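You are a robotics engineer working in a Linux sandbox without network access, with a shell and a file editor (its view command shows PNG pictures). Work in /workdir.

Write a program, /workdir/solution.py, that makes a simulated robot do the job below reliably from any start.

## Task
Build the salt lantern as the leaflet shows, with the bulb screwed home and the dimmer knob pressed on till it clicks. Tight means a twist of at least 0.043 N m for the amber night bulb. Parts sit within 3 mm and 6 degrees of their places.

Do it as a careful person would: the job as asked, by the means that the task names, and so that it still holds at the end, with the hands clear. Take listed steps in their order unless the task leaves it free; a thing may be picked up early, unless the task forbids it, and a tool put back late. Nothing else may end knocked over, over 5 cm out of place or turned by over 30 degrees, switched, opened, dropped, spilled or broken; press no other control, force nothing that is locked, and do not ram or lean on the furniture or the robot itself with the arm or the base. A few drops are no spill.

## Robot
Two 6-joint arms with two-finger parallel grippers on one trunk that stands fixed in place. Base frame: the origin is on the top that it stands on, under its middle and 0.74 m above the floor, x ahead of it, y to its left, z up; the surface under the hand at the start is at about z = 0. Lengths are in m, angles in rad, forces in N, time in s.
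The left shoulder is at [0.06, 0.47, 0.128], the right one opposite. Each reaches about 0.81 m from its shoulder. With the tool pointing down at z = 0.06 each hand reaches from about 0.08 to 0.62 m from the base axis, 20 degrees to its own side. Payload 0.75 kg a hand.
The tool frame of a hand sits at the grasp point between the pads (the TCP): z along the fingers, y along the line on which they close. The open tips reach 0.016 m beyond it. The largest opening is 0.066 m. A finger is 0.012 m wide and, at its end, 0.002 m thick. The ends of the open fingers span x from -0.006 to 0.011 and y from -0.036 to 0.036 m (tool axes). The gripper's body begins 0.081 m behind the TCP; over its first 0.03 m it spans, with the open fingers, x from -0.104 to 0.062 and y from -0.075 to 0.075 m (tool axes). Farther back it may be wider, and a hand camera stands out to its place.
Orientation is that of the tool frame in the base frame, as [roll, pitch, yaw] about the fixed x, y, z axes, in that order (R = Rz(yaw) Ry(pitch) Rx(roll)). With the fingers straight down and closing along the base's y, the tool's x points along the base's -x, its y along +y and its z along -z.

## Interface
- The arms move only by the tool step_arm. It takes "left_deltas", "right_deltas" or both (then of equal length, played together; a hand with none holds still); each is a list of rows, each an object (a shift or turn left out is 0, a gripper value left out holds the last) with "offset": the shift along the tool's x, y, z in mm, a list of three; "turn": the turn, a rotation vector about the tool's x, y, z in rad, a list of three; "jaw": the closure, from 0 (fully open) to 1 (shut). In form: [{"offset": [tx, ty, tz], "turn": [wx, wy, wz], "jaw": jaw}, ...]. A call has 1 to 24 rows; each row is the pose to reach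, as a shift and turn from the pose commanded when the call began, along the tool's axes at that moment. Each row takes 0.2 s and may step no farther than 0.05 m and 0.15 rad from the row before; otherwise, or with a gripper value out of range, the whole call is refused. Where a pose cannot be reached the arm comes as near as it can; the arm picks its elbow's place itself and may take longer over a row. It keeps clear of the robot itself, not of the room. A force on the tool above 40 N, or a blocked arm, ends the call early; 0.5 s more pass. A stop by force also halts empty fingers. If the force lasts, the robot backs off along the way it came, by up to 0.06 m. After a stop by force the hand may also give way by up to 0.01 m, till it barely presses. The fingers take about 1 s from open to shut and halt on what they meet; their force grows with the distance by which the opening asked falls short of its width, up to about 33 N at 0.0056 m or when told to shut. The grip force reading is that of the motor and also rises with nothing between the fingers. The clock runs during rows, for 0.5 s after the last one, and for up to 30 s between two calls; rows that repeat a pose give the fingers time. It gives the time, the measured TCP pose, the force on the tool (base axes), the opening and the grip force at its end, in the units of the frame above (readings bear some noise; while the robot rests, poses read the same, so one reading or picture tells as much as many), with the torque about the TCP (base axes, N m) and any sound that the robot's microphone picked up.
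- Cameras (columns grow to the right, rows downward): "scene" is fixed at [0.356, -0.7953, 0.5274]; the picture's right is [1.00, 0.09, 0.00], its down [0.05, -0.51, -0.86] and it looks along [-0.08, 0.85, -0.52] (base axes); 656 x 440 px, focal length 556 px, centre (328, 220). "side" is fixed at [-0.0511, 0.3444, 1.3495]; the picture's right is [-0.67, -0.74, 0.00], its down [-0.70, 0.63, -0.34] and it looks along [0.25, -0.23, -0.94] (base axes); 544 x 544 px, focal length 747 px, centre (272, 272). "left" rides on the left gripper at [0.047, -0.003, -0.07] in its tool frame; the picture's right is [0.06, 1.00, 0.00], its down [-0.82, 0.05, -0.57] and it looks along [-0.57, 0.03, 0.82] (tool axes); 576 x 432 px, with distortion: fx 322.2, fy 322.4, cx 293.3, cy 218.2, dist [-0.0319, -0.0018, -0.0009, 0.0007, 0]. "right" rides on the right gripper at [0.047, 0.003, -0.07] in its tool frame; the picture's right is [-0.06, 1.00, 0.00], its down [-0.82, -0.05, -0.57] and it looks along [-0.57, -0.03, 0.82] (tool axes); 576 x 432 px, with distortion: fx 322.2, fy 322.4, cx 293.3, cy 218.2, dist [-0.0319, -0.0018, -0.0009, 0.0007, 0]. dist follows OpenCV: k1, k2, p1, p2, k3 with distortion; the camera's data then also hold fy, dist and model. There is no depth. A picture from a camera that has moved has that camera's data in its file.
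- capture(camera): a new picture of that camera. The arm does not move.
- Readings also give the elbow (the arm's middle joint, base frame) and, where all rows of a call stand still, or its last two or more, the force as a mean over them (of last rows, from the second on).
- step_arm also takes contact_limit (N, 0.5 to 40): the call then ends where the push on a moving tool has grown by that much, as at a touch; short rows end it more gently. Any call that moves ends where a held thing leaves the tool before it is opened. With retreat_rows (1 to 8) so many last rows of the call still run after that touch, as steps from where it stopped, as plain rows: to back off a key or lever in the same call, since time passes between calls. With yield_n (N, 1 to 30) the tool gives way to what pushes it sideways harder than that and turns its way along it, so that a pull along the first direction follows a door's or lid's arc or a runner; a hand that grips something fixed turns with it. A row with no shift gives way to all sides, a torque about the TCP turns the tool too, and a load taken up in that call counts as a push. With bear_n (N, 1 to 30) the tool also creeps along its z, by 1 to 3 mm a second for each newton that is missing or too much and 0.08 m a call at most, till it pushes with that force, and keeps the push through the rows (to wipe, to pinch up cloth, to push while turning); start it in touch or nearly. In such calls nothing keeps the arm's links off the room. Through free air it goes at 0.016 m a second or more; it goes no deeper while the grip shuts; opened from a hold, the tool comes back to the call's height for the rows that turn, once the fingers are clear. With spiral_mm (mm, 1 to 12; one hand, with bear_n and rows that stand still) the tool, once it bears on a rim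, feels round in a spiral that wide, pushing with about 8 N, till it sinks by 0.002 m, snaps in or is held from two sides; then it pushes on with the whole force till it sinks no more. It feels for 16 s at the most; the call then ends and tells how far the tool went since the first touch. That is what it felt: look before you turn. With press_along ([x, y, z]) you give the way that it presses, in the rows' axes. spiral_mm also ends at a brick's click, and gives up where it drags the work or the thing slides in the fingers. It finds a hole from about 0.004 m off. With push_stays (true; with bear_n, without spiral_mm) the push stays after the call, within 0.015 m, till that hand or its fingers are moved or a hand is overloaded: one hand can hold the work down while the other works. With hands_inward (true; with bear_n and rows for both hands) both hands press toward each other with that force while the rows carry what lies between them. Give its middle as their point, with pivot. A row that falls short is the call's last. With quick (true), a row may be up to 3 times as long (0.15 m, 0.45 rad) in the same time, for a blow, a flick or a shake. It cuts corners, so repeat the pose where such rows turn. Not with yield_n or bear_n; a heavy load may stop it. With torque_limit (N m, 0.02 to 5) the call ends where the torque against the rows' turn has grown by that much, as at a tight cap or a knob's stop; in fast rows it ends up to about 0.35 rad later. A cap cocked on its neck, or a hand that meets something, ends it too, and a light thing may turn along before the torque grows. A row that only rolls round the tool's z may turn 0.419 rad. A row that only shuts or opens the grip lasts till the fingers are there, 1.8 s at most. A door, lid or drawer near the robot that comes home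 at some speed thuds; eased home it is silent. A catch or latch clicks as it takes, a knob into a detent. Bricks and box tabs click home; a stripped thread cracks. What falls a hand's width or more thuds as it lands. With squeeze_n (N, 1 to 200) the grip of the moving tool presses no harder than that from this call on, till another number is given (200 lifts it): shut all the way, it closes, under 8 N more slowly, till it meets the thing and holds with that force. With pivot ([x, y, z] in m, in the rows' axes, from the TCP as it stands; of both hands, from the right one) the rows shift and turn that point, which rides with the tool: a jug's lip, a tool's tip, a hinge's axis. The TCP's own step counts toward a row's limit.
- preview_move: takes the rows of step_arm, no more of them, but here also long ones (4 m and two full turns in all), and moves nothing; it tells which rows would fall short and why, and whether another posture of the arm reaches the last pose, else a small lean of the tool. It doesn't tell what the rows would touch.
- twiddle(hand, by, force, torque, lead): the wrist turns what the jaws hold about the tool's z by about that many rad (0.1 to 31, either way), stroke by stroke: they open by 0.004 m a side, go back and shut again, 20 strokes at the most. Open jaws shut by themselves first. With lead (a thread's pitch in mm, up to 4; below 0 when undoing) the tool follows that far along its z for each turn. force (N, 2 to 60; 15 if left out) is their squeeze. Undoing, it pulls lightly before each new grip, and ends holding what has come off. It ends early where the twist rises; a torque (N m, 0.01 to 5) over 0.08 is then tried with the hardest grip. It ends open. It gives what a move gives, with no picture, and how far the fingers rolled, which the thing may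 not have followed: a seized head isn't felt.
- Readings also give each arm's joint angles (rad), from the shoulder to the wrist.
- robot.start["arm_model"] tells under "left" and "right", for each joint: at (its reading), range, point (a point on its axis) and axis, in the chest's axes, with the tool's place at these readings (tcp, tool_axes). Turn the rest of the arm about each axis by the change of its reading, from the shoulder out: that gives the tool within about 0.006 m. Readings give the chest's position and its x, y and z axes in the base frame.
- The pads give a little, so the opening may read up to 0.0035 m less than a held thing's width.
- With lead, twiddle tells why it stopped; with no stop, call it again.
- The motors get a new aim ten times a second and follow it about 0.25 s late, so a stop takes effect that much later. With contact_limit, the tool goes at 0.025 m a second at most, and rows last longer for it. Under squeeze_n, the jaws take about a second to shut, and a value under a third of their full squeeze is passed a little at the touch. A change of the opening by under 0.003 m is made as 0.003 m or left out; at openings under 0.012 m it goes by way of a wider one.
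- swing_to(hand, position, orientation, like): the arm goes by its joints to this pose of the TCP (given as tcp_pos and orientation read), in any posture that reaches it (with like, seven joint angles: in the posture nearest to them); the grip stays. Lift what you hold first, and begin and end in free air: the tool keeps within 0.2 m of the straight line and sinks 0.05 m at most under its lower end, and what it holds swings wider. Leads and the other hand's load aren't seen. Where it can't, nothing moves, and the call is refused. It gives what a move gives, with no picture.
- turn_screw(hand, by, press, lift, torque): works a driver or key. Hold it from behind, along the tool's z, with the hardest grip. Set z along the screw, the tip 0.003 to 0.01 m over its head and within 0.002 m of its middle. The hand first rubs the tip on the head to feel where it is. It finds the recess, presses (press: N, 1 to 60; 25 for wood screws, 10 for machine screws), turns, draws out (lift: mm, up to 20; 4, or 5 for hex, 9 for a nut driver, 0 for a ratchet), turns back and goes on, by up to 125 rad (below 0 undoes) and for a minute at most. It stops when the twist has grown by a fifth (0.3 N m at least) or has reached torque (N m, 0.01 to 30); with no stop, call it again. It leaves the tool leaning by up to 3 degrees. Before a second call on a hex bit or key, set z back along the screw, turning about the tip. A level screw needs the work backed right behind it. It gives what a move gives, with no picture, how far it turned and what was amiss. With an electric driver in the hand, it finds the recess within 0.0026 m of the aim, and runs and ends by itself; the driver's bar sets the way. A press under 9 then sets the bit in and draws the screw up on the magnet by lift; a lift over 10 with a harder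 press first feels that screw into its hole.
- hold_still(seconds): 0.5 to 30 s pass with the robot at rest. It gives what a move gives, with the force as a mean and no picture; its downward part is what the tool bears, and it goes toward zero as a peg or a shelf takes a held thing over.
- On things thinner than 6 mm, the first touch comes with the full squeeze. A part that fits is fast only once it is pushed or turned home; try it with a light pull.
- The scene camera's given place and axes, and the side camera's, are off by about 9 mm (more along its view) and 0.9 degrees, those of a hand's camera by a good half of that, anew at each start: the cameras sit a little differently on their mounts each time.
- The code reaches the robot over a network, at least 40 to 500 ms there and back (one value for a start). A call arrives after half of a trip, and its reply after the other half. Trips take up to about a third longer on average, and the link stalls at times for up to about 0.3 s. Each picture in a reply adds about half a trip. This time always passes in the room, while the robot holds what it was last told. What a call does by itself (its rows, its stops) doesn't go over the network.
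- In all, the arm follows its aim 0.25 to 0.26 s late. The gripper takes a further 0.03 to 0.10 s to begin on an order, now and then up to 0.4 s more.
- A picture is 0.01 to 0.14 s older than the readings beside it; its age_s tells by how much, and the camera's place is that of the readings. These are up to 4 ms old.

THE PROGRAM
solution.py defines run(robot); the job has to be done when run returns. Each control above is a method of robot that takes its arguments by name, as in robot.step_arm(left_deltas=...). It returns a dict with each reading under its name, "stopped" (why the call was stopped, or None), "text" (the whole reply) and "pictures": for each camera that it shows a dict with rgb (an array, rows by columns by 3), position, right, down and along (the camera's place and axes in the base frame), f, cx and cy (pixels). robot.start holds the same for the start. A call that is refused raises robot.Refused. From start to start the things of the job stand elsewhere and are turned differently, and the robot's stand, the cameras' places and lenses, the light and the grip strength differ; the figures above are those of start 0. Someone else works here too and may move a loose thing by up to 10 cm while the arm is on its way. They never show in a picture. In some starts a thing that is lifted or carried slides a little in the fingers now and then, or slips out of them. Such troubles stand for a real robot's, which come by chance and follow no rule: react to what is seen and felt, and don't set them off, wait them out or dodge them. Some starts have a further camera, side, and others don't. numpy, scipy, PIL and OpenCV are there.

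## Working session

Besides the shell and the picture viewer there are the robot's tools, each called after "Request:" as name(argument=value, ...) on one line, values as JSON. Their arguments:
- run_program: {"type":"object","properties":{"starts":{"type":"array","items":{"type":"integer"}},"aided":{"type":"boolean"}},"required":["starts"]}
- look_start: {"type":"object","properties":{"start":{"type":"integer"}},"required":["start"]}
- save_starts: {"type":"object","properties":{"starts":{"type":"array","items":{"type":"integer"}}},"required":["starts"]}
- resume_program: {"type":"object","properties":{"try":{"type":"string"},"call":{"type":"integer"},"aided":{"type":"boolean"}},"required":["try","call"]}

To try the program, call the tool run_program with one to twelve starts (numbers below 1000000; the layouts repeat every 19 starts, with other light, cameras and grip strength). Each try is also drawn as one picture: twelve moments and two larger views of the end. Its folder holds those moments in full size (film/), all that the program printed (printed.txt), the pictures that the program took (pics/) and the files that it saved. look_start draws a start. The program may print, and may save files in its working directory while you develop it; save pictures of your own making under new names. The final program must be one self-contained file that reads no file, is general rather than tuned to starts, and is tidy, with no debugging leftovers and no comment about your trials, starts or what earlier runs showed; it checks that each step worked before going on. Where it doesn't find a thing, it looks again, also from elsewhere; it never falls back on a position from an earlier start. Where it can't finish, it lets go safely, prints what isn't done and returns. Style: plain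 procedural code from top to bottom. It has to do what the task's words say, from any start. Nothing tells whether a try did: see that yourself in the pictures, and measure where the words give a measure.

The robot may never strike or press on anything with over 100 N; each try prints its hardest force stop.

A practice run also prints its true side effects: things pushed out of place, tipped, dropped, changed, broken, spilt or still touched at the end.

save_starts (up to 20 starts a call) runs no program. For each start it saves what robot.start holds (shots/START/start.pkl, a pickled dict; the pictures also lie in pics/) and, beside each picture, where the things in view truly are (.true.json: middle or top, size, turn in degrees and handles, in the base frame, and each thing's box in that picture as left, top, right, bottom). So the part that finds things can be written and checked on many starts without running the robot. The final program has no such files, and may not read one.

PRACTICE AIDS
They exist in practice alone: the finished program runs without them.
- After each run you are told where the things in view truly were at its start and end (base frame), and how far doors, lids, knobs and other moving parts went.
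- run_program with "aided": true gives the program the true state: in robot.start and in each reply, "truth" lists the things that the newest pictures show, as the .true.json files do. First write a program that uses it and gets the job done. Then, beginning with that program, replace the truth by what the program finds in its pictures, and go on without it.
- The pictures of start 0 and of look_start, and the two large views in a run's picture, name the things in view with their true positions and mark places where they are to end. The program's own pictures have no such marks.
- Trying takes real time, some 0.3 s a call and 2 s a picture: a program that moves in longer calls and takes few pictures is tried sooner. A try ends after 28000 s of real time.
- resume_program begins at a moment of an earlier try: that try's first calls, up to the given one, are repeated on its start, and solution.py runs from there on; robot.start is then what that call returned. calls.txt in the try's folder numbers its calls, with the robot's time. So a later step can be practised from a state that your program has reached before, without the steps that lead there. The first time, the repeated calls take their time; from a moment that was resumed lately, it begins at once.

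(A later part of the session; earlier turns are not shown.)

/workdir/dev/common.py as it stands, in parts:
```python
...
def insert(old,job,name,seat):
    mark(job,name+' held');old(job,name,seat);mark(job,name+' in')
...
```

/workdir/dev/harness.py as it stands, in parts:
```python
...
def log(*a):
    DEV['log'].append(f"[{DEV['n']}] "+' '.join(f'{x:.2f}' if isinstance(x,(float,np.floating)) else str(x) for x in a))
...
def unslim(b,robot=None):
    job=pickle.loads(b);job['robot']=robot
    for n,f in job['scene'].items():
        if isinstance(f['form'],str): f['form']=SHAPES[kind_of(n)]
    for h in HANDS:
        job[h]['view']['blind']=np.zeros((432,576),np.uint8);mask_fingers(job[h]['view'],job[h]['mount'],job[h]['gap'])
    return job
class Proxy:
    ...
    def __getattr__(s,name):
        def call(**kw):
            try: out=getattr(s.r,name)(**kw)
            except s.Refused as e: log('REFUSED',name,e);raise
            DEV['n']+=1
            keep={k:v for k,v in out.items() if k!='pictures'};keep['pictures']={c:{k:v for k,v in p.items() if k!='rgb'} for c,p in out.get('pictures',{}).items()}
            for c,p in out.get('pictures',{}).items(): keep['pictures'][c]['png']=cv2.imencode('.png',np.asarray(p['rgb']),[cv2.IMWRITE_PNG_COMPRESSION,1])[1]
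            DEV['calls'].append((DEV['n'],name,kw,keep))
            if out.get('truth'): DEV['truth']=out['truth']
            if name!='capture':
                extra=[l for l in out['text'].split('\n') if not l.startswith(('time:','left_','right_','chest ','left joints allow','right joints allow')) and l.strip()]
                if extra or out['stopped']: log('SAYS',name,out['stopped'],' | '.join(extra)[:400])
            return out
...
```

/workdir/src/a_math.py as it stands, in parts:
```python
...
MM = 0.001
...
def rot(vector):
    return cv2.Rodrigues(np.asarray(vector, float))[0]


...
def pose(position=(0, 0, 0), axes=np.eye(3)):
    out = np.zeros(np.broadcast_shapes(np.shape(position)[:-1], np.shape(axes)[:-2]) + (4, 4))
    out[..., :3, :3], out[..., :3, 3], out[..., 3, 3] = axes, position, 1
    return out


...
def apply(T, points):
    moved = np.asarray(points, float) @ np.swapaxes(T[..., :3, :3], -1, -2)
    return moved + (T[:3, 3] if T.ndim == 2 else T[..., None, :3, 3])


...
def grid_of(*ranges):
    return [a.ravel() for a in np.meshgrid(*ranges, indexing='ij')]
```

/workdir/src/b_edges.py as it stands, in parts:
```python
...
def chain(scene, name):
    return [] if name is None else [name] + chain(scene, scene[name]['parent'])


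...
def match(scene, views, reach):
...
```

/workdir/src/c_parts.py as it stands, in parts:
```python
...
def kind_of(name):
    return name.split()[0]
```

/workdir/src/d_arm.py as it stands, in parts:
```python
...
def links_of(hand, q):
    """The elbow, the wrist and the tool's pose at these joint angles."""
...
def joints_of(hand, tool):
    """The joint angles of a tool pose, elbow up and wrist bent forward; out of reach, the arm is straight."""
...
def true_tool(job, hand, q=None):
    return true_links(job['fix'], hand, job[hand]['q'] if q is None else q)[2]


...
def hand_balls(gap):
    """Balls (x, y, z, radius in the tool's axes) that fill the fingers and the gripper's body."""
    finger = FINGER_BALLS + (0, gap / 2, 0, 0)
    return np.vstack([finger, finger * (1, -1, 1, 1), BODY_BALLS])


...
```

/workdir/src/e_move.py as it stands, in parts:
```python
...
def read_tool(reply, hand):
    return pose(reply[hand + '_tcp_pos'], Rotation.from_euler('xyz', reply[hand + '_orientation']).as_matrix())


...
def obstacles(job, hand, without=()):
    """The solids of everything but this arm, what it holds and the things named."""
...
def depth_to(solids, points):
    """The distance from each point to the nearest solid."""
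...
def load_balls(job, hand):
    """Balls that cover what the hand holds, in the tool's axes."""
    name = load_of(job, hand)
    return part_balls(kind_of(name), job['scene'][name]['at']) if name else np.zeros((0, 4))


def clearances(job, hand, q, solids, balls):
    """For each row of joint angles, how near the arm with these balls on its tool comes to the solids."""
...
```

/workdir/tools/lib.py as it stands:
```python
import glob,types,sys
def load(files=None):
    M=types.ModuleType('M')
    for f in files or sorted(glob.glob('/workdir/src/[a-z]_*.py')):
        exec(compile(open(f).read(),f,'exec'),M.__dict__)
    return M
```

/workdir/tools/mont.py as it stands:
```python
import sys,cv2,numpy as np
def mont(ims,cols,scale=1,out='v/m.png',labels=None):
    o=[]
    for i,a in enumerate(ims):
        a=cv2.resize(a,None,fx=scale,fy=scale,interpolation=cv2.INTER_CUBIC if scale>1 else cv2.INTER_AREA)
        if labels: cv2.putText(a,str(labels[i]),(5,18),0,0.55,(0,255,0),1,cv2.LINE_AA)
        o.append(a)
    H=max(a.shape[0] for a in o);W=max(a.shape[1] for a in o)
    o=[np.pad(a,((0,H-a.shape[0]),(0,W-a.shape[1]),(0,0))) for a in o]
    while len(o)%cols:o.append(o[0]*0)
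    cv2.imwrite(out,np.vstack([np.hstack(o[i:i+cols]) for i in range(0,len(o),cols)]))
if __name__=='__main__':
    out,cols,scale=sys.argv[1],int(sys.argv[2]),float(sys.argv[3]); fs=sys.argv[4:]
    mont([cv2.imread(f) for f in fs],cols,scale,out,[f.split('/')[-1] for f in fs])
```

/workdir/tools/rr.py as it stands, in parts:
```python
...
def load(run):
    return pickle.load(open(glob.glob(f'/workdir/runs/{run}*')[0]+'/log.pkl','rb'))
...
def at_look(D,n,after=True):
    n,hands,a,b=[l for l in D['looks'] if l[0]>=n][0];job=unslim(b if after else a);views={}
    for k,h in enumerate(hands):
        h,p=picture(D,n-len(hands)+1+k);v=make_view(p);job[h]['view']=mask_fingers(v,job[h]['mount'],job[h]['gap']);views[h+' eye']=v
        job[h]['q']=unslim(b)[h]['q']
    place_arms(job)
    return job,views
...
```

Request:
run_program(starts=[6,7,8,9], aided=true)

```text
start 6: the program ran to its end; ended at 1124 s after 485 calls; force stops 0; side effects: none; picture: runs/020_start6/film.png
truly, at the start (base frame, m): lantern plinth middle [0.332, 0.053, 0.034], turned -91.0 degrees; brass reflector middle [0.216, -0.159, 0.012], turned 176.0 degrees; grooved post middle [0.363, -0.097, 0.069], turned -91.0 degrees; grooved post middle [0.362, -0.167, 0.069], turned -91.0 degrees; grooved post middle [0.433, -0.098, 0.069], turned -91.0 degrees; grooved post middle [0.432, -0.168, 0.069], turned -91.0 degrees; salt tile middle [0.278, 0.229, 0.056], turned -91.0 degrees; salt tile middle [0.328, 0.228, 0.056], turned -91.0 degrees; salt tile middle [0.378, 0.228, 0.056], turned -91.0 degrees; salt tile middle [0.428, 0.227, 0.056], turned -91.0 degrees; lantern roof middle [0.335, 0.388, 0.026], turned -91.0 degrees; salt dome middle [0.195, -0.256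, 0.025], turned 61.0 degrees; amber night bulb middle [0.418, -0.353, 0.019], turned -142.0 degrees; brass dimmer knob middle [0.372, -0.336, 0.014], turned 54.0 degrees; project board middle [0.35, 0.053, 0.011], turned -91.0 degrees; lantern leaflet middle [0.616, 0.064, 0.133], turned -92.0 degrees
truly, at the end (base frame, m): lantern plinth middle [0.333, 0.053, 0.034], turned -91.0 degrees; brass reflector middle [0.351, 0.053, 0.042], turned 9.0 degrees; grooved post middle [0.406, 0.107, 0.085], turned -1.0 degrees; grooved post middle [0.296, 0.0, 0.085], turned -180.0 degrees; grooved post middle [0.404, -0.001, 0.085], turned -91.0 degrees; grooved post middle [0.297, 0.108, 0.085], turned 89.0 degrees; salt tile middle [0.352, 0.109, 0.086], turned 0.0 degrees; salt tile middle [0.294, 0.055, 0.086], turned 89.0 degrees; salt tile middle [0.351, -0.002, 0.086], turned -1.0 degrees; salt tile middle [0.407, 0.053, 0.086], turned -92.0 degrees; lantern roof middle [0.35, 0.054, 0.144], turned 89.0 degrees; salt dome middle [0.351, 0.054, 0.163], turned -93.0 degrees; amber night bulb middle [0.351, 0.053, 0.078], turned 36.0 degrees; brass dimmer knob middle [0.255, 0.054, 0.044], turned -111.0 degrees
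The lantern is built.

start 7: the program ran to its end; ended at 1103 s after 490 calls; force stops 0; side effects: none; picture: runs/020_start7/film.png
truly, at the start (base frame, m): lantern plinth middle [0.255, 0.133, 0.034], turned 90.0 degrees; brass reflector middle [0.172, -0.143, 0.012], turned 84.0 degrees; grooved post middle [0.321, -0.05, 0.069], turned -90.0 degrees; grooved post middle [0.321, -0.12, 0.069], turned -90.0 degrees; grooved post middle [0.391, -0.05, 0.069], turned -90.0 degrees; grooved post middle [0.391, -0.12, 0.069], turned -90.0 degrees; salt tile middle [0.231, 0.275, 0.056], turned -90.0 degrees; salt tile middle [0.281, 0.275, 0.056], turned -90.0 degrees; salt tile middle [0.331, 0.275, 0.056], turned -90.0 degrees; salt tile middle [0.381, 0.275, 0.056], turned -90.0 degrees; lantern roof middle [0.286, 0.435, 0.026], turned -90.0 degrees; salt dome middle [0.21, -0.28, 0.027], turned -162.0 degrees; amber night bulb middle [0.359, -0.288, 0.019], turned -175.0 degrees; brass dimmer knob middle [0.179, -0.058, 0.014], turned -143.0 degrees; lantern leaflet middle [0.563, 0.184, 0.133], turned -89.0 degrees; project board middle [0.306, 0.1, 0.011], turned -90.0 degrees
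truly, at the end (base frame, m): lantern plinth middle [0.254, 0.133, 0.034], turned 90.0 degrees; brass reflector middle [0.236, 0.133, 0.042], turned 172.0 degrees; grooved post middle [0.291, 0.186, 0.085], turned 0.0 degrees; grooved post middle [0.181, 0.08, 0.085], turned 180.0 degrees; grooved post middle [0.183, 0.187, 0.085], turned 90.0 degrees; grooved post middle [0.29, 0.078, 0.085], turned -90.0 degrees; salt tile middle [0.181, 0.134, 0.086], turned 89.0 degrees; salt tile middle [0.235, 0.077, 0.086], turned 179.0 degrees; salt tile middle [0.293, 0.132, 0.086], turned -90.0 degrees; salt tile middle [0.237, 0.188, 0.086], turned 0.0 degrees; lantern roof middle [0.236, 0.133, 0.144], turned 0.0 degrees; salt dome middle [0.235, 0.132, 0.163], turned -26.0 degrees; amber night bulb middle [0.236, 0.133, 0.078], turned -146.0 degrees; brass dimmer knob middle [0.332, 0.132, 0.044], turned -50.0 degrees; project board middle [0.306, 0.1, 0.011], turned -90.0 degrees; lantern leaflet middle [0.563, 0.184, 0.133], turned -89.0 degrees
The lantern is built.

start 8: the program ran to its end; ended at 1323 s after 568 calls; force stops 0; side effects: none; picture: runs/020_start8/film.png
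truly, at the start (base frame, m): lantern plinth middle [0.331, -0.048, 0.034], turned -112.0 degrees; brass reflector middle [0.107, -0.251, 0.006], turned 134.0 degrees; grooved post middle [0.371, -0.2, 0.069], turned -90.0 degrees; grooved post middle [0.371, -0.269, 0.069], turned -90.0 degrees; grooved post middle [0.441, -0.2, 0.069], turned -90.0 degrees; grooved post middle [0.441, -0.269, 0.069], turned -90.0 degrees; salt tile middle [0.281, 0.125, 0.056], turned -90.0 degrees; salt tile middle [0.331, 0.125, 0.056], turned -90.0 degrees; salt tile middle [0.381, 0.125, 0.056], turned -90.0 degrees; salt tile middle [0.431, 0.125, 0.056], turned -90.0 degrees; lantern roof middle [0.336, 0.285, 0.026], turned -90.0 degrees; salt dome middle [0.222, -0.399, 0.027], turned -175.0 degrees; amber night bulb middle [0.314, -0.3, 0.019], turned -28.0 degrees; brass dimmer knob middle [0.355, -0.377, 0.014], turned -175.0 degrees; project board middle [0.356, -0.049, 0.011], turned -90.0 degrees; lantern leaflet middle [0.621, -0.09, 0.133], turned -90.0 degrees
truly, at the end (base frame, m): lantern plinth middle [0.329, -0.053, 0.034], turned -114.0 degrees; brass reflector middle [0.346, -0.059, 0.042], turned 20.0 degrees; grooved post middle [0.274, -0.087, 0.085], turned 156.0 degrees; grooved post middle [0.417, -0.033, 0.085], turned -24.0 degrees; grooved post middle [0.319, 0.012, 0.085], turned 65.0 degrees; grooved post middle [0.373, -0.131, 0.085], turned -114.0 degrees; salt tile middle [0.322, -0.111, 0.086], turned 156.0 degrees; salt tile middle [0.397, -0.082, 0.086], turned 66.0 degrees; salt tile middle [0.294, -0.036, 0.086], turned 66.0 degrees; salt tile middle [0.369, -0.009, 0.086], turned 156.0 degrees; lantern roof middle [0.346, -0.06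, 0.144], turned 66.0 degrees; salt dome middle [0.346, -0.06, 0.163], turned 71.0 degrees; amber night bulb middle [0.346, -0.06, 0.078], turned 4.0 degrees; brass dimmer knob middle [0.258, -0.02, 0.044], turned 70.0 degrees
Setback: no grip was found that suits the tile.
Setback: the fingers did not get hold of the tile.
The lantern is built.

start 9: the program ran to its end; ended at 1140 s after 496 calls; force stops 2, the hardest at 40 N; side effects: none; picture: runs/020_start9/film.png
truly, at the start (base frame, m): lantern plinth middle [0.264, 0.01, 0.034], turned 178.0 degrees; brass reflector middle [0.165, -0.271, 0.011], turned -177.0 degrees; grooved post middle [0.322, -0.14, 0.069], turned -90.0 degrees; grooved post middle [0.323, -0.21, 0.069], turned -90.0 degrees; grooved post middle [0.392, -0.139, 0.069], turned -90.0 degrees; grooved post middle [0.393, -0.209, 0.069], turned -90.0 degrees; salt tile middle [0.231, 0.185, 0.056], turned -90.0 degrees; salt tile middle [0.281, 0.185, 0.056], turned -90.0 degrees; salt tile middle [0.331, 0.185, 0.056], turned -90.0 degrees; salt tile middle [0.381, 0.186, 0.056], turned -90.0 degrees; lantern roof middle [0.285, 0.345, 0.026], turned -90.0 degrees; salt dome middle [0.201, -0.365, 0.027], turned 8.0 degrees; amber night bulb middle [0.177, -0.175, 0.019], turned -162.0 degrees; brass dimmer knob middle [0.261, -0.297, 0.014], turned 6.0 degrees; project board middle [0.307, 0.01, 0.011], turned -90.0 degrees; lantern leaflet middle [0.562, -0.021, 0.133], turned -90.0 degrees
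truly, at the end (base frame, m): lantern plinth middle [0.264, 0.01, 0.034], turned 178.0 degrees; brass reflector middle [0.264, -0.008, 0.042], turned 0.0 degrees; grooved post middle [0.316, -0.064, 0.085], turned -91.0 degrees; grooved post middle [0.207, -0.06, 0.085], turned 178.0 degrees; grooved post middle [0.211, 0.048, 0.085], turned 88.0 degrees; grooved post middle [0.32, 0.044, 0.085], turned -2.0 degrees; salt tile middle [0.261, -0.065, 0.086], turned 178.0 degrees; salt tile middle [0.319, -0.01, 0.086], turned 88.0 degrees; salt tile middle [0.265, 0.049, 0.086], turned -2.0 degrees; salt tile middle [0.207, -0.006, 0.086], turned 88.0 degrees; lantern roof middle [0.264, -0.007, 0.144], turned 88.0 degrees; salt dome middle [0.265, -0.008, 0.163], turned -130.0 degrees; amber night bulb middle [0.264, -0.008, 0.078], turned -52.0 degrees; brass dimmer knob middle [0.267, 0.088, 0.044], turned 170.0 degrees
Setback: there is no way to carry the tile.
The lantern is built.
```

View /workdir/runs/020_start8/film.png

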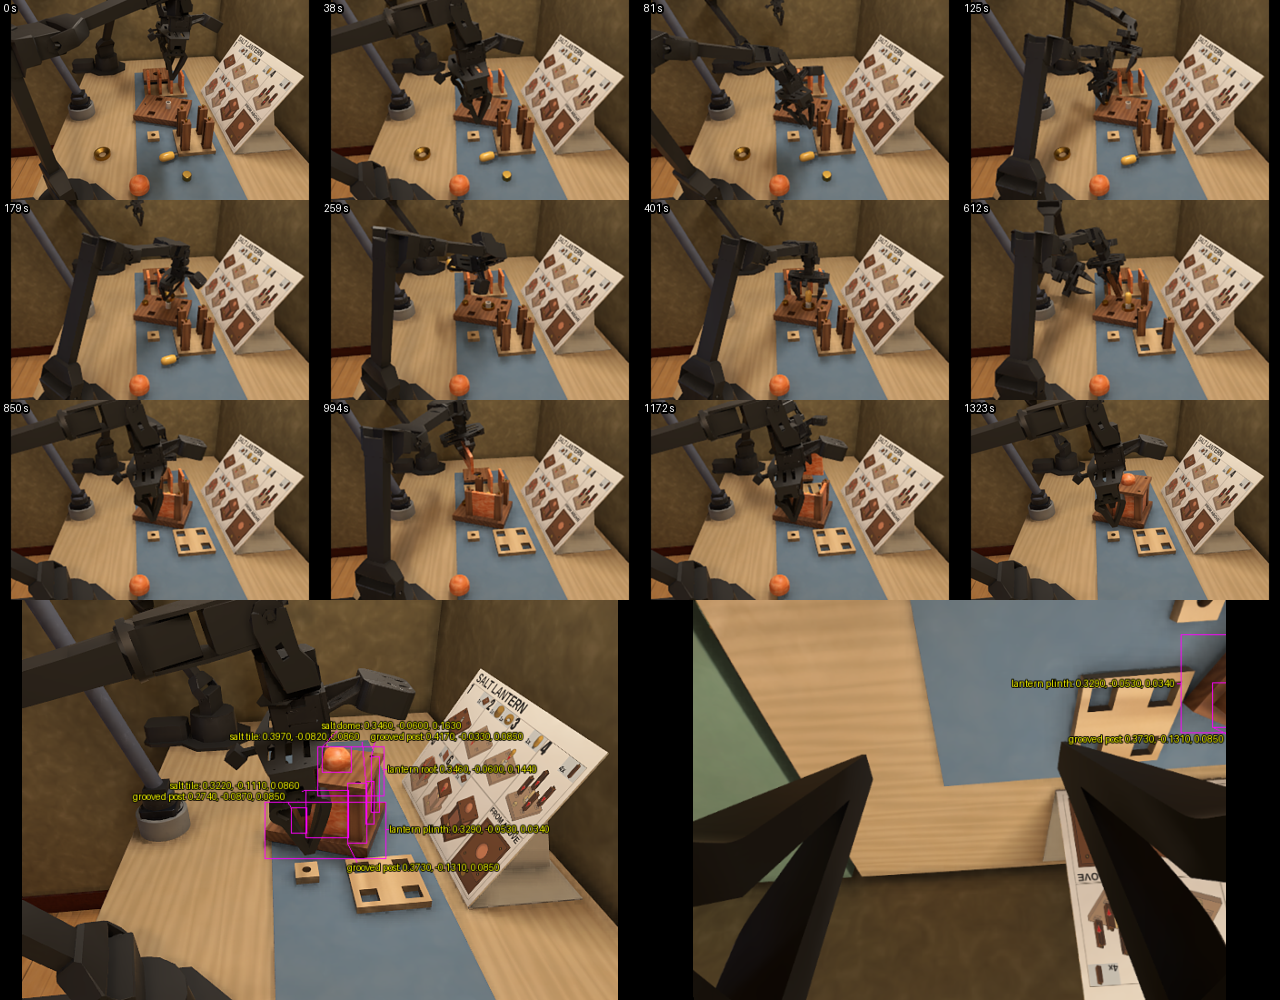

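```bash
cd /workdir && cat > tools/brief.py <<'E'
import sys,glob,re
for d in sorted(glob.glob(f'/workdir/runs/{sys.argv[1]}*')):
    L=open(d+'/log.txt').read().split('\n');out=[];cur=''
    for l in L:
        m=re.match(r'\[(\d+)\] +(.*)',l)
        if not m: 
            if 'Error' in l: out.append(l)
            continue
        n,t=m.groups();w=t.split()
        if w[0]=='PICK': cur+=f' <{n}:{w[1][:4]}{w[2] if w[2].isdigit() else ""}{[x for x in w if x in("left","right")][0][0]}'
        elif w[0]=='ENTER': cur+='+' if 'True' in t else '-'
        elif w[0]=='BUILT': cur+='>'
        elif w[0] in('SETBACK','ASIDE','REFUSED'): cur+=f'\n   [{n}] {t[:90]}\n  '
        elif w[0]=='SAYS' and w[1]!='twiddle': cur+=f' ({n} {t[14:70].replace("None ","")})'
        elif w[0]=='END': cur+=f' END {n} cpu {w[-1]}'
    print(d.split('/')[-1],cur,*out)
E
python3 tools/brief.py 020; grep -h -A1 "twiddle\|\]    bulb" runs/020_start*/log.txt | grep -v "^--" | cut -c1-160 | head -40
```

```text
020_start6  <31:knobr+> (70 heard: snap) <73:reflr+> <107:bulbr <120:bulbl+> <171:post2l+> <201:post0r+> <232:post1r+> <260:post3r+> <293:tile2l+> <328:tile3l+> <361:tile0l+> <395:tile1l+> <426:roofl+> <455:domer+> END 485 cpu 85.53
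020_start7  <38:knobl-+> (86 heard: snap) <91:refll+> <125:bulbr <139:bulbl+> <185:post2l+> <219:post1l+> <249:post0r+> <279:post3r+> <307:tile3l+> <338:tile0l+> <368:tile1l+> <398:tile2l+> <428:roofl+> <459:domer+> END 490 cpu 76.87
020_start8  <33:knobr+> (76 heard: snap) <77:reflr+> <108:bulbr <124:bulbl <141:bulbr+> <188:post3r+> <218:post1r+> <250:post2r+> <280:post0r+> <308:tile0r+> <338:tile1l <353:tile1r <372:tile1l
   [386] SETBACK tile no grip was found that suits the tile
   <390:tile1r+> <429:tile2l+> <465:tile3l
   [476] SETBACK tile the fingers did not get hold of the tile
   <476:tile3l+> <506:roofl+> <534:domer+> END 568 cpu 107.48
020_start9  <31:knobr+> (74 heard: snap) <75:reflr+> <108:bulbr <122:bulbl+> <171:post0r+> <204:post1r+> <235:post3r+> <263:post2r+> <293:tile0r (304 stopped in row 5 (right hand): the force on the tool pas) (305 stops so far: 1, the hardest at 40 N) (306 stopped in row 6 (right hand): the force on the tool pas)
   [306] SETBACK tile there is no way to carry the tile
   (307 stops so far: 2, the hardest at 40 N) (308 stops so far: 2, the hardest at 40 N) (309 stops so far: 2, the hardest at 40 N) (310 stops so far: 2, the hardest at 40 N) (311 stops so far: 2, the hardest at 40 N) (312 stops so far: 2, the hardest at 40 N) (315 stops so far: 2, the hardest at 40 N) (316 stops so far: 2, the hardest at 40 N) (319 stops so far: 2, the hardest at 40 N) (320 stops so far: 2, the hardest at 40 N) (323 stops so far: 2, the hardest at 40 N)+ (326 stops so far: 2, the hardest at 40 N) (327 stops so far: 2, the hardest at 40 N) (328 stops so far: 2, the hardest at 40 N) (331 stops so far: 2, the hardest at 40 N) (332 stops so far: 2, the hardest at 40 N)> (335 stops so far: 2, the hardest at 40 N) <335:tile1l (336 stops so far: 2, the hardest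 at 40 N) (337 stops so far: 2, the hardest at 40 N) (338 stops so far: 2, the hardest at 40 N) (340 stops so far: 2, the hardest at 40 N) (342 stops so far: 2, the hardest at 40 N) (343 stops so far: 2, the hardest at 40 N) (344 stops so far: 2, the hardest at 40 N) (345 stops so far: 2, the hardest at 40 N) (347 stops so far: 2, the hardest at 40 N) (348 stops so far: 2, the hardest at 40 N) (349 stops so far: 2, the hardest at 40 N) (350 stops so far: 2, the hardest at 40 N) (351 stops so far: 2, the hardest at 40 N) (352 stops so far: 2, the hardest at 40 N) (355 stops so far: 2, the hardest at 40 N) (356 stops so far: 2, the hardest at 40 N) (359 stops so far: 2, the hardest at 40 N)+ (362 stops so far: 2, the hardest at 40 N) (363 stops so far: 2, the hardest at 40 N) (364 stops so far: 2, the hardest at 40 N) (367 stops so far: 2, the hardest at 40 N) (368 stops so far: 2, the hardest at 40 N)> (371 stops so far: 2, the hardest at 40 N) (372 stops so far: 2, the hardest at 40 N) <372:tile3l (373 stops so far: 2, the hardest at 40 N) (374 stops so far: 2, the hardest at 40 N) (375 stops so far: 2, the hardest at 40 N) (377 stops so far: 2, the hardest at 40 N) (379 stops so far: 2, the hardest at 40 N) (380 stops so far: 2, the hardest at 40 N) (381 stops so far: 2, the hardest at 40 N) (382 stops so far: 2, the hardest at 40 N) (384 stops so far: 2, the hardest at 40 N) (385 stops so far: 2, the hardest at 40 N) (386 stops so far: 2, the hardest at 40 N) (387 stops so far: 2, the hardest at 40 N) (388 stops so far: 2, the hardest at 40 N) (389 stops so far: 2, the hardest at 40 N) (392 stops so far: 2, the hardest at 40 N) (393 stops so far: 2, the hardest at 40 N) (396 stops so far: 2, the hardest at 40 N)+ (399 stops so far: 2, the hardest at 40 N) (400 stops so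 far: 2, the hardest at 40 N) (401 stops so far: 2, the hardest at 40 N) (404 stops so far: 2, the hardest at 40 N) (405 stops so far: 2, the hardest at 40 N)> (408 stops so far: 2, the hardest at 40 N) (409 stops so far: 2, the hardest at 40 N) <409:tile2l (410 stops so far: 2, the hardest at 40 N) (411 stops so far: 2, the hardest at 40 N) (413 stops so far: 2, the hardest at 40 N) (415 stops so far: 2, the hardest at 40 N) (416 stops so far: 2, the hardest at 40 N) (417 stops so far: 2, the hardest at 40 N) (418 stops so far: 2, the hardest at 40 N) (420 stops so far: 2, the hardest at 40 N) (421 stops so far: 2, the hardest at 40 N) (422 stops so far: 2, the hardest at 40 N) (423 stops so far: 2, the hardest at 40 N) (426 stops so far: 2, the hardest at 40 N)+ (429 stops so far: 2, the hardest at 40 N) (430 stops so far: 2, the hardest at 40 N) (431 stops so far: 2, the hardest at 40 N) (434 stops so far: 2, the hardest at 40 N) (435 stops so far: 2, the hardest at 40 N)> (438 stops so far: 2, the hardest at 40 N) <438:roofl (439 stops so far: 2, the hardest at 40 N) (440 stops so far: 2, the hardest at 40 N) (441 stops so far: 2, the hardest at 40 N) (443 stops so far: 2, the hardest at 40 N) (445 stops so far: 2, the hardest at 40 N) (446 stops so far: 2, the hardest at 40 N) (447 stops so far: 2, the hardest at 40 N) (448 stops so far: 2, the hardest at 40 N) (450 stops so far: 2, the hardest at 40 N) (451 stops so far: 2, the hardest at 40 N) (452 stops so far: 2, the hardest at 40 N) (453 stops so far: 2, the hardest at 40 N) (454 stops so far: 2, the hardest at 40 N) (457 stops so far: 2, the hardest at 40 N)+ (460 stops so far: 2, the hardest at 40 N) (463 stops so far: 2, the hardest at 40 N) (464 stops so far: 2, the hardest at 40 N)> (467 stops so far: 2, the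 hardest at 40 N) <467:domer (468 stops so far: 2, the hardest at 40 N) (469 stops so far: 2, the hardest at 40 N) (471 stops so far: 2, the hardest at 40 N) (473 stops so far: 2, the hardest at 40 N) (474 stops so far: 2, the hardest at 40 N) (475 stops so far: 2, the hardest at 40 N) (476 stops so far: 2, the hardest at 40 N) (478 stops so far: 2, the hardest at 40 N) (479 stops so far: 2, the hardest at 40 N) (480 stops so far: 2, the hardest at 40 N) (481 stops so far: 2, the hardest at 40 N) (482 stops so far: 2, the hardest at 40 N) (485 stops so far: 2, the hardest at 40 N)+ (488 stops so far: 2, the hardest at 40 N) (491 stops so far: 2, the hardest at 40 N) (492 stops so far: 2, the hardest at 40 N)> (495 stops so far: 2, the hardest at 40 N) (496 stops so far: 2, the hardest at 40 N) END 496 cpu 79.75
[147] SAYS twiddle None fingers rolled: 6.283 | strokes: 3
[151] BUILT bulb 0 [ 0.1  0.1  6.2  0.1 -0.  -0. ] 0.98/57
[162] SAYS twiddle None fingers rolled: 9.599 | strokes: 7
[163] SAYS twiddle the twist at the wrist rose to the torque asked for fingers rolled: 2.269 | strokes: 3 | stopped: the twist at the wrist rose to the torque a
[169]    eye bulb [0.2 0.5 0.5 0.3 0.2 0.1] 0.88/126
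[169]    bulb [0.2 0.5 0.4]
[169]    truth [([0.351, 0.053, 0.078], 36.0, 0)]
[167] SAYS twiddle None fingers rolled: 6.283 | strokes: 3
[171] BUILT bulb 0 [ 0.  -0.1  5.9 -0.4 -0.  -0. ] 0.98/55
[178] SAYS twiddle None fingers rolled: 12.008 | strokes: 5
[179] SAYS twiddle the twist at the wrist rose to the torque asked for fingers rolled: 0.14 | strokes: 2 | stopped: the twist at the wrist rose to the torque as
[184]    eye bulb [ 0.2  0.2  0.8  0.  -0.  -0. ] 0.85/127
[184]    bulb [0.1 0.8 0. ]
[184]    truth [([0.236, 0.133, 0.078], -146.0, 0)]
[168] SAYS twiddle None fingers rolled: 6.283 | strokes: 4
[172] BUILT bulb 0 [ 0.3 -0.   6.4  0.1 -0.4 -0. ] 0.95/57
[181] SAYS twiddle None fingers rolled: 12.008 | strokes: 5
[182] SAYS twiddle the twist at the wrist rose to the torque asked for fingers rolled: 0.454 | strokes: 2 | stopped: the twist at the wrist rose to the torque a
[187]    eye bulb [4.7 0.8 0.6 2.  1.5 2.8] 0.89/113
[187]    bulb [1.  0.6 2.5]
[187]    truth [([0.346, -0.06, 0.078], 4.0, 0)]
[148] SAYS twiddle None fingers rolled: 6.283 | strokes: 4
[152] BUILT bulb 0 [ 0.   0.3  5.5 -0.  -0.1  0. ] 0.96/56
[163] SAYS twiddle None fingers rolled: 8.221 | strokes: 6
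[164] SAYS twiddle the twist at the wrist rose to the torque asked for fingers rolled: 4.416 | strokes: 4 | stopped: the twist at the wrist rose to the torque a
[169]    eye bulb [ 0.3 -0.2  0.4 -0.1  0.2  0. ] 0.86/129
[169]    bulb [0.1 0.4 0.2]
[169]    truth [([0.264, -0.008, 0.078], -52.0, 0)]
```

```bash
cd /workdir && sed -i "s/'left joints allow','right joints allow'/'left joints allow','right joints allow','force stops so far'/" dev/harness.py && sed -i "s/elif w\[0\]=='SAYS' and w\[1\]!='twiddle'/elif w[0]=='SAYS' and w[1]!='twiddle' and 'None force stops' not in t/" tools/brief.py && cat > tools/lg.sh <<'E'
#!/bin/bash
# lg.sh RUN from to
awk -v a=$2 -v b=$3 '{n=substr($1,2)+0; if(n>=a&&n<=b&&$0!~/None force stops so far/&&$2!="MARK")print}' /workdir/runs/$1*/log.txt | sed -E 's/ +/ /g' | cut -c1-${4:-150}
E
chmod +x tools/lg.sh; tools/lg.sh 020_start9 293 324; echo; tools/lg.sh 020_start8 338 404;echo; tools/lg.sh 020_start8 465 486
```

```text
[293] PICK tile 0 right tilt -30 z 70
[296] eye tile 0 [-0. -0.1 0. 0.1 0.1 -0.1] 0.99/85
[298] eye tile 0 [-0. 0.1 0. 0.1 0. 0.1] 0.98/82
[301] got [-3. 0. -1.1] F [-1.7 -7.1 0.2] gap 11.2
[303] look off slip [-0.7 0.1 0.2 0.3 -1.2 0. ] 0.94/64
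[304] SAYS step_arm stopped in row 5 (right hand): the force on the tool passed its limit at 40 N (the readings are from after the stop); the commande
[305] SAYS swing_to None stops so far: 1, the hardest at 40 N
[306] SAYS step_arm stopped in row 6 (right hand): the force on the tool passed its limit at 40 N (the readings are from after the stop); the commande
[306] SETBACK tile there is no way to carry the tile
[307] SAYS swing_to None stops so far: 2, the hardest at 40 N
[308] SAYS step_arm None stops so far: 2, the hardest at 40 N
[309] SAYS step_arm None stops so far: 2, the hardest at 40 N
[310] SAYS step_arm None stops so far: 2, the hardest at 40 N
[311] SAYS step_arm None stops so far: 2, the hardest at 40 N
[311] carry off [ 0.6 -1.7 -1.3 -0.1 -0.2 -0. ] F [ 0.7 0.9 -4.2] gap 11.2
[312] SAYS step_arm None stops so far: 2, the hardest at 40 N
[312] carry off [ 0.6 -0.1 -1.3 -0.1 -0.2 -0. ] F [-0.3 -3. -3.4] gap 11.2
[314] look off [ 0.7 28.5 8.2 27.4 0. 0.1] slip [ 0.7 -0. -0.9 0.1 -28.8 0.1] 0.88/137
[315] SAYS step_arm None stops so far: 2, the hardest at 40 N
[315] carry off [ 0.3 0.5 -1.5 0.2 -0.2 -0. ] F [-2. -2.7 -4.2] gap 11.2
[316] SAYS step_arm None stops so far: 2, the hardest at 40 N
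[316] carry off [ 1. 2.8 0. 0.5 -0.3 -0.2] F [-0.8 -2.7 -3.2] gap 11.2
[318] look off [ 0.7 2.1 0.3 0.3 -0.3 0. ] slip [ 1. -0.1 -1.2 -0. -28.5 -0.1] 0.92/124
[319] SAYS step_arm None stops so far: 2, the hardest at 40 N
[319] carry off [ 0.7 -0.3 -3.9 -0.5 -0.5 0. ] F [ 1.7 3.1 -2.1] gap 11.2
[320] SAYS step_arm None stops so far: 2, the hardest at 40 N
[320] carry off [ 0.6 0. 0.1 -0. -0. 0. ] F [-1.5 -3.6 -4.3] gap 11.2
[322] look off [ 0.9 0.3 -0.3 0. -0.2 -0.1] slip [ 0.9 -0.1 -1.1 0.1 -28.6 0. ] 0.86/140
[323] SAYS step_arm None stops so far: 2, the hardest at 40 N
[323] carry off [ 0.3 0.3 -0.2 -0. -0. -0.1] F [-1.7 -3.5 -3.9] gap 11.2

[338] PICK tile 1 left tilt 0 z 80
[342] eye tile 1 [ 0.2 0.1 -0. -0. 0. 0.1] 0.97/33
[344] eye tile 1 [ 0.1 0.1 0. -0. 0. 0.1] 1.00/33
[347] got [ 0.2 0. -0.5] F [-0.5 1.1 3.9] gap 11.3
[349] look off slip [-1. -0. -0.6 -0. 1. 0.1] 0.92/24
[353] look off slip [-0.6 0. -0.7 0. 0.5 -0.1] 0.96/24
[353] PICK tile 1 right tilt -90 z 50
[357] eye tile 1 [ 0.4 -0.5 -0.6 0.1 -0.1 0. ] 0.96/25
[359] eye tile 1 [-0.3 -3.5 3.3 0.6 0.1 0.3] 0.93/46
[361] eye tile 1 [ 0.1 -0.7 0.7 0.1 -0.1 0.1] 0.93/46
[364] got [-0.4 0. -2. ] F [0.2 2. 2.8] gap 11.3
[367] look off slip [ 1.6 -0.1 -2.4 -0.1 0.8 -0.1] 0.85/34
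[372] look ('right',) [False] post2:0.78/27 tile1:0.94/35
[372] look off slip [-0.1 -0.1 -2. -0.1 -1.2 -0.4] 0.94/35
[372] PICK tile 1 left tilt 60 z 65
[376] eye tile 1 [ 1.3 2.8 -2.9 -0.2 -0.7 -0.4] 0.92/76
[378] eye tile 1 [ 0.3 0.6 -0.4 0.8 -0. -0.1] 0.98/43
[381] got [ 1.3 0. -0.2] F [-0.6 2.3 0.2] gap 11.3
[384] look off slip [-0.9 -0. 0.6 -0. -0.5 -0.1] 1.00/31
[386] SETBACK tile no grip was found that suits the tile
[390] look off slip [-1.4 -0. 0.7 -0.1 -0.3 -0. ] 1.00/32
[390] PICK tile 1 right tilt 10 z 56
[394] eye tile 1 [ 0.5 0.5 -5. -1.6 0.4 0.3] 0.97/62
[396] eye tile 1 [ 0.2 -0.8 0.4 -1.3 0.1 0.1] 0.92/60
[399] got [ 2.2 0. -3.3] F [-1.5 -2.3 1.5] gap 11.3
[402] look off slip [ 1. 0.2 -4.6 0.6 -3.4 0.3] 0.72/29

[465] PICK tile 3 left tilt -20 z 56
[471] eye tile 3 [ 0.4 0.2 -0. -0.1 0.1 0.1] 0.99/81
[473] eye tile 3 [-0.3 0.1 0. -0.1 0.1 -0.1] 1.00/47
[476] SETBACK tile the fingers did not get hold of the tile
[476] PICK tile 3 left tilt -20 z 56
[479] eye tile 3 [ 0. -0.2 -0. -0. 0. 0.1] 0.99/80
[481] eye tile 3 [-0.2 0.2 -0. -0. 0.1 -0.3] 1.00/48
[484] got [-1.9 0. -1.8] F [ 1.7 -2.4 0.2] gap 11.3
[486] look off slip [ 0.6 -0. -0.3 -0.2 -0.5 0.1] 0.88/32
```

```bash
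cd /workdir && sed -i "s/'force stops so far'/'stops so far'/" dev/harness.py && sed -i "s/None force stops/None stops so far/" tools/brief.py && sed -i "s/None force stops so far/None stops so far/" tools/lg.sh && cat > /tmp/q6.py <<'E'
import sys;sys.path.insert(0,'/workdir/tools')
from rr import *
D=load('020_start9');n,b=pickle.load(open('runs/020_start9/marks.pkl','rb'))['tile 0 held'];job=unslim(b);h='right'
print(n,job[h]['q'],true_tool(job,h)[:3,3]*1e3)
C={c[0]:c for c in D['calls']}
for k in range(n,n+6):
    c=C[k];r=c[3]
    if c[1]!='capture': print(k,c[1],list(c[2])[:1],np.array(r['right_tcp_pos'])*1e3,np.array(r['right_joint angles']),r['right_force'],str(r['stopped'])[:250])
rows=C[n+1][2].get('right_deltas') or C[n+2][2]['right_deltas'];T0=links_of(h,job[h]['aim'])[2]
sc=job['scene'];f=sc['tile 0']
pts=np.column_stack(grid_of([-.006,.006],np.linspace(-.045,.045,19),np.linspace(0,.1,21)))
for r in rows[:9]:
    q=joints_of(h,T0@pose(np.array(r['offset'])*MM,rot(r['turn'])))+job[h]['q']-job[h]['aim'];T=true_tool(job,h,q);out=[]
    for name in sc:
        if sc[name]['form'] is None or kind_of(chain(sc,name)[-1])==h: continue
        s=obstacles(job,h,[x for x in sc if x!=name])
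        a=depth_to(s,apply(T@f['at'],pts)).min();hb=hand_balls(.011);c=(depth_to(s,apply(T,hb[:,:3]))-hb[:,3]).min()
        if min(a,c)<.02: out.append(f'{name} {a*1e3:.0f}/{c*1e3:.0f}')
    print(T[:3,3]*1e3,out)
E
python3 /tmp/q6.py; python3 tools/rr.py 020_start9 298 303 -c 2 -s 1
```

```text
306 [ 1.2  0.9  0.6  0.1  1.3 -0.2] [237.3 147.6 100.4]
306 step_arm ['right_deltas'] [236.7 144.9  99.9] [ 1.2  0.9  0.   0.6  0.1  1.3 -0.2] [-0.5, 0.3, -0.2] stopped in row 6 (right hand): the force on the tool passed its limit at 40 N (the readings are from after the stop); the commanded pose is now the measured one
307 swing_to ['hand'] [236.8 145.7  99.8] [ 1.2  0.9  0.   0.6  0.1  1.3 -0.2] [-1.4, -3.3, 6.3] None
308 step_arm ['right_deltas'] [258.5 -73.9 229. ] [ 1.3  0.1  0.   1.5 -0.5  1.4  1.4] [0.8, 4.7, -1.2] None
309 step_arm ['right_deltas'] [258.5 -74.1 229.1] [ 1.3  0.1  0.   1.5 -0.5  1.4  1.4] [1.5, 3.8, -0.7] None
310 step_arm ['left_deltas'] [258.4 -74.3 229.6] [ 1.3  0.1  0.   1.5 -0.5  1.4  1.4] [0.3, 3.3, -1.2] None
311 step_arm ['right_deltas'] [257.7 -72.4 232.8] [ 1.3  0.1  0.   1.5 -0.5  1.4  1.4] [0.7, 0.9, -4.2] None
[237.4 140.3 130.1] []
[235.  132.5 144.7] []
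[224.8 134.8 167.2] []
[217.7 134.  189.3] []
[210.3 132.1 211.4] []
[202.6 129.1 233.5] []
[194.7 125.1 255.4] []
[186.5 120.  277.2] []
[178.3 113.8 298.7] []
```

View /workdir/v/a.png

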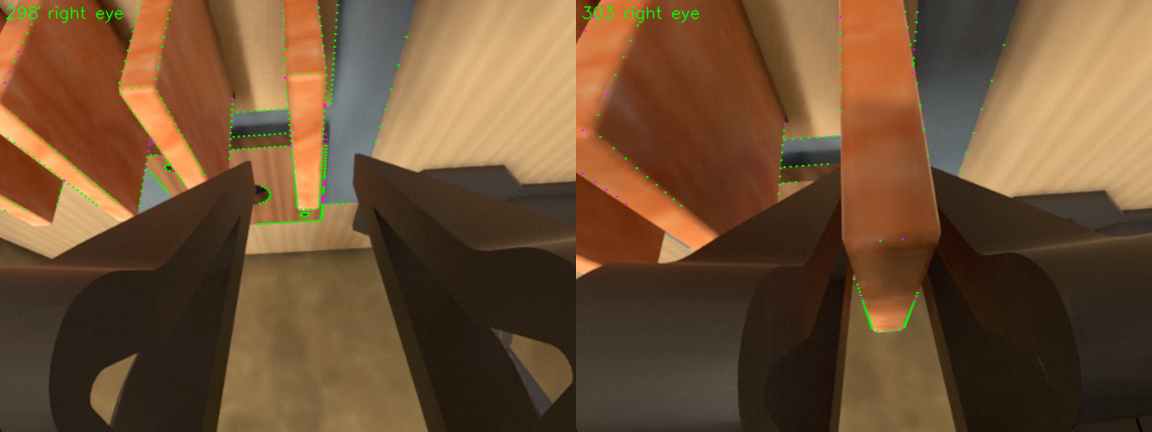

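```bash
cd /workdir && cat > /tmp/q6.py <<'E'
import sys;sys.path.insert(0,'/workdir/tools')
from rr import *
D=load('020_start9');job,_=at_look(D,303);h='right'
print(job[h]['q'],true_tool(job,h)[:3,3]*1e3)
C={c[0]:c for c in D['calls']}
for k in range(301,307):
    c=C[k];r=c[3]
    if c[1]!='capture': print(k,c[1],np.array(r['right_tcp_pos'])*1e3,np.round(r['right_joint angles'],2).tolist(),r['right_force'])
rows=C[304][2]['right_deltas'];T0=links_of(h,job[h]['aim'])[2]
sc=job['scene'];f=sc['tile 0']
pts=np.column_stack(grid_of([-.006,.006],np.linspace(-.045,.045,19),np.linspace(0,.1,21)))
for r in rows[:9]:
    q=joints_of(h,T0@pose(np.array(r['offset'])*MM,rot(r['turn'])))+job[h]['q']-job[h]['aim'];T=true_tool(job,h,q);out=[]
    for name in sc:
        if sc[name]['form'] is None or kind_of(chain(sc,name)[-1])==h: continue
        s=obstacles(job,h,[x for x in sc if x!=name])
        a=depth_to(s,apply(T@f['at'],pts)).min();hb=hand_balls(.011);c=(depth_to(s,apply(T,hb[:,:3]))-hb[:,3]).min()
        if min(a,c)<.03: out.append(f'{name} {a*1e3:.0f}/{c*1e3:.0f}')
    print(T[:3,3]*1e3,np.round(q,2).tolist(),out,clearances(job,h,q,obstacles(job,h),np.vstack([hb,load_balls(job,h)]))*1e3)
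E
python3 /tmp/q6.py
```

```text
[ 1.3  1.   0.5  0.2  1.2 -0.3] [231.1 181.5 103. ]
301 step_arm [230.7 180.6  80.3] [1.27, 0.96, 0.0, 0.6, 0.17, 1.1, -0.33] [-1.9, -7.3, 0.4]
302 step_arm [230.3 178.9 102.4] [1.27, 0.99, 0.0, 0.47, 0.15, 1.22, -0.31] [-1.7, -6.9, -3.0]
304 step_arm [226.7 156.3  96.8] [1.27, 0.94, 0.0, 0.54, 0.15, 1.3, -0.3] [0.6, 2.1, -1.5]
305 swing_to [227.  156.7  96.2] [1.27, 0.95, 0.0, 0.54, 0.15, 1.29, -0.3] [-2.0, -3.8, 4.1]
306 step_arm [236.7 144.9  99.9] [1.25, 0.91, 0.0, 0.59, 0.14, 1.3, -0.15] [-0.5, 0.3, -0.2]
[232.9 169.2 131.3] [1.26, 0.92, 0.51, 0.15, 1.26, -0.31] ['post 1 66/28', 'plinth 25/96'] [21.9]
[230.3 159.2 158.4] [1.26, 0.86, 0.53, 0.15, 1.3, -0.3] [] [37.1]
[227.3 147.9 184.9] [1.26, 0.8, 0.55, 0.15, 1.34, -0.3] [] [40.3]
[224.  135.3 210.6] [1.26, 0.74, 0.57, 0.15, 1.37, -0.29] [] [28.4]
[220.2 121.5 235.6] [1.26, 0.68, 0.59, 0.14, 1.41, -0.29] ['post 1 29/97'] [25.5]
[216.1 106.5 259.8] [1.26, 0.62, 0.62, 0.14, 1.45, -0.28] [] [35.2]
[211.6  90.4 283.1] [1.26, 0.56, 0.64, 0.14, 1.48, -0.28] [] [56.4]
[211.6  84.3 279.7] [1.27, 0.53, 0.69, 0.1, 1.47, -0.17] [] [54.]
[215.3  76.  276. ] [1.27, 0.5, 0.74, 0.07, 1.46, -0.06] [] [50.]
```

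```bash
cd /workdir && cat > /tmp/q7.py <<'E'
import sys;sys.path.insert(0,'/workdir/tools')
from rr import *
D=load('020_start8');h='left'
for c in D['calls']:
    r=c[3]
    if 470<=c[0]<=486 and c[1]!='capture': print(c[0],c[1],len(c[2].get('left_deltas',[])),np.array(r['left_tcp_pos'])*1e3,np.round(joints_of(h,read_tool(r,h)),3).tolist(),r['left_force'],np.round(c[2]['left_deltas'][-1]['offset'],1) if 'left_deltas' in c[2] else '')
for run in ('020_start6','020_start7','020_start8','020_start9'):
    D=load(run);e=[]
    for c in D['calls']:
        if c[1]=='step_arm':
            h=list(c[2])[0][:-7];q=joints_of(h,read_tool(c[3],h));e.append((q[2],np.linalg.norm(c[3][h+'_force'])))
    e=np.array(e);print(run,np.percentile(e[:,0],(0,2,5,10,25,50)).round(2).tolist(),[(lo,round(float(np.median(e[(e[:,0]>lo)&(e[:,0]<lo+.2),1])),1)) for lo in(.4,.6,.8,1,1.4) if((e[:,0]>lo)&(e[:,0]<lo+.2)).any()])
E
python3 /tmp/q7.py
```

```text
470 step_arm 5 [424.9 101.1 144.6] [-0.872, 1.007, 0.243, 0.254, 2.151, -2.29] [-1.3, 1.6, -0.2] [ -4.1  -0.  -10.4]
472 step_arm 6 [430.6 100.7 135. ] [-0.863, 0.983, 0.321, 0.241, 2.087, -2.308] [-0.9, 2.1, -0.1] [ 0.5 -7.3  7.2]
474 step_arm 22 [430.7 126.6  60.9] [-0.83, 0.806, 0.91, 0.211, 1.687, -2.375] [1.7, -3.1, -1.4] [-1.7 -0.3 71.4]
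475 step_arm 2 [430.7 126.6  61.2] [-0.829, 0.804, 0.911, 0.21, 1.686, -2.375] [2.5, -3.7, -0.1] [0. 0. 0.]
476 step_arm 19 [431.9 100.7 129.4] [-0.859, 0.965, 0.374, 0.229, 2.049, -2.311] [1.8, -1.6, -0.1] [  7.9   1.3 -62. ]
477 step_arm 2 [431.8 100.7 129.2] [-0.859, 0.97, 0.366, 0.23, 2.055, -2.31] [1.5, -1.7, 0.4] [0. 0. 0.]
478 step_arm 5 [425.4 101.2 148. ] [-0.869, 1.001, 0.24, 0.246, 2.15, -2.287] [0.5, 1.3, -0.2] [ -6.8   7.  -17.8]
480 step_arm 5 [431.4 101.7 127.1] [-0.859, 0.984, 0.348, 0.233, 2.071, -2.303] [3.4, -5.5, -0.4] [ 0.4 -7.7  8.4]
482 step_arm 20 [432.3 124.7  66. ] [-0.829, 0.808, 0.887, 0.209, 1.7, -2.37] [4.2, -6.4, -0.4] [-1.5 -1.4 66.4]
483 step_arm 2 [431.5 124.9  66.4] [-0.828, 0.806, 0.888, 0.205, 1.702, -2.368] [1.7, -2.4, 0.5] [0. 0. 0.]
484 step_arm 3 [431.5 124.9  66.6] [-0.828, 0.806, 0.888, 0.205, 1.703, -2.368] [2.2, -2.4, -0.1] [0. 0. 0.]
485 step_arm 7 [433.8 122.6 100.3] [-0.829, 0.802, 0.783, 0.212, 1.801, -2.342] [1.1, -1.0, -3.1] [ -8.5  -2.3 -35.9]
020_start6 [0.33, 0.67, 0.78, 0.83, 1.03, 1.34] [(0.4, 5.3), (0.6, 6.8), (0.8, 5.6), (1, 3.4), (1.4, 2.9)]
020_start7 [0.47, 0.64, 0.83, 0.96, 1.46, 1.79] [(0.4, 2.7), (0.6, 6.3), (0.8, 5.0), (1, 4.8), (1.4, 3.0)]
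020_start8 [0.24, 0.37, 0.74, 0.87, 1.13, 1.39] [(0.4, 2.9), (0.6, 4.9), (0.8, 4.1), (1, 3.7), (1.4, 2.5)]
020_start9 [0.47, 0.6, 0.82, 0.87, 1.11, 1.43] [(0.4, 6.5), (0.6, 5.1), (0.8, 4.8), (1, 2.7), (1.4, 3.1)]
```

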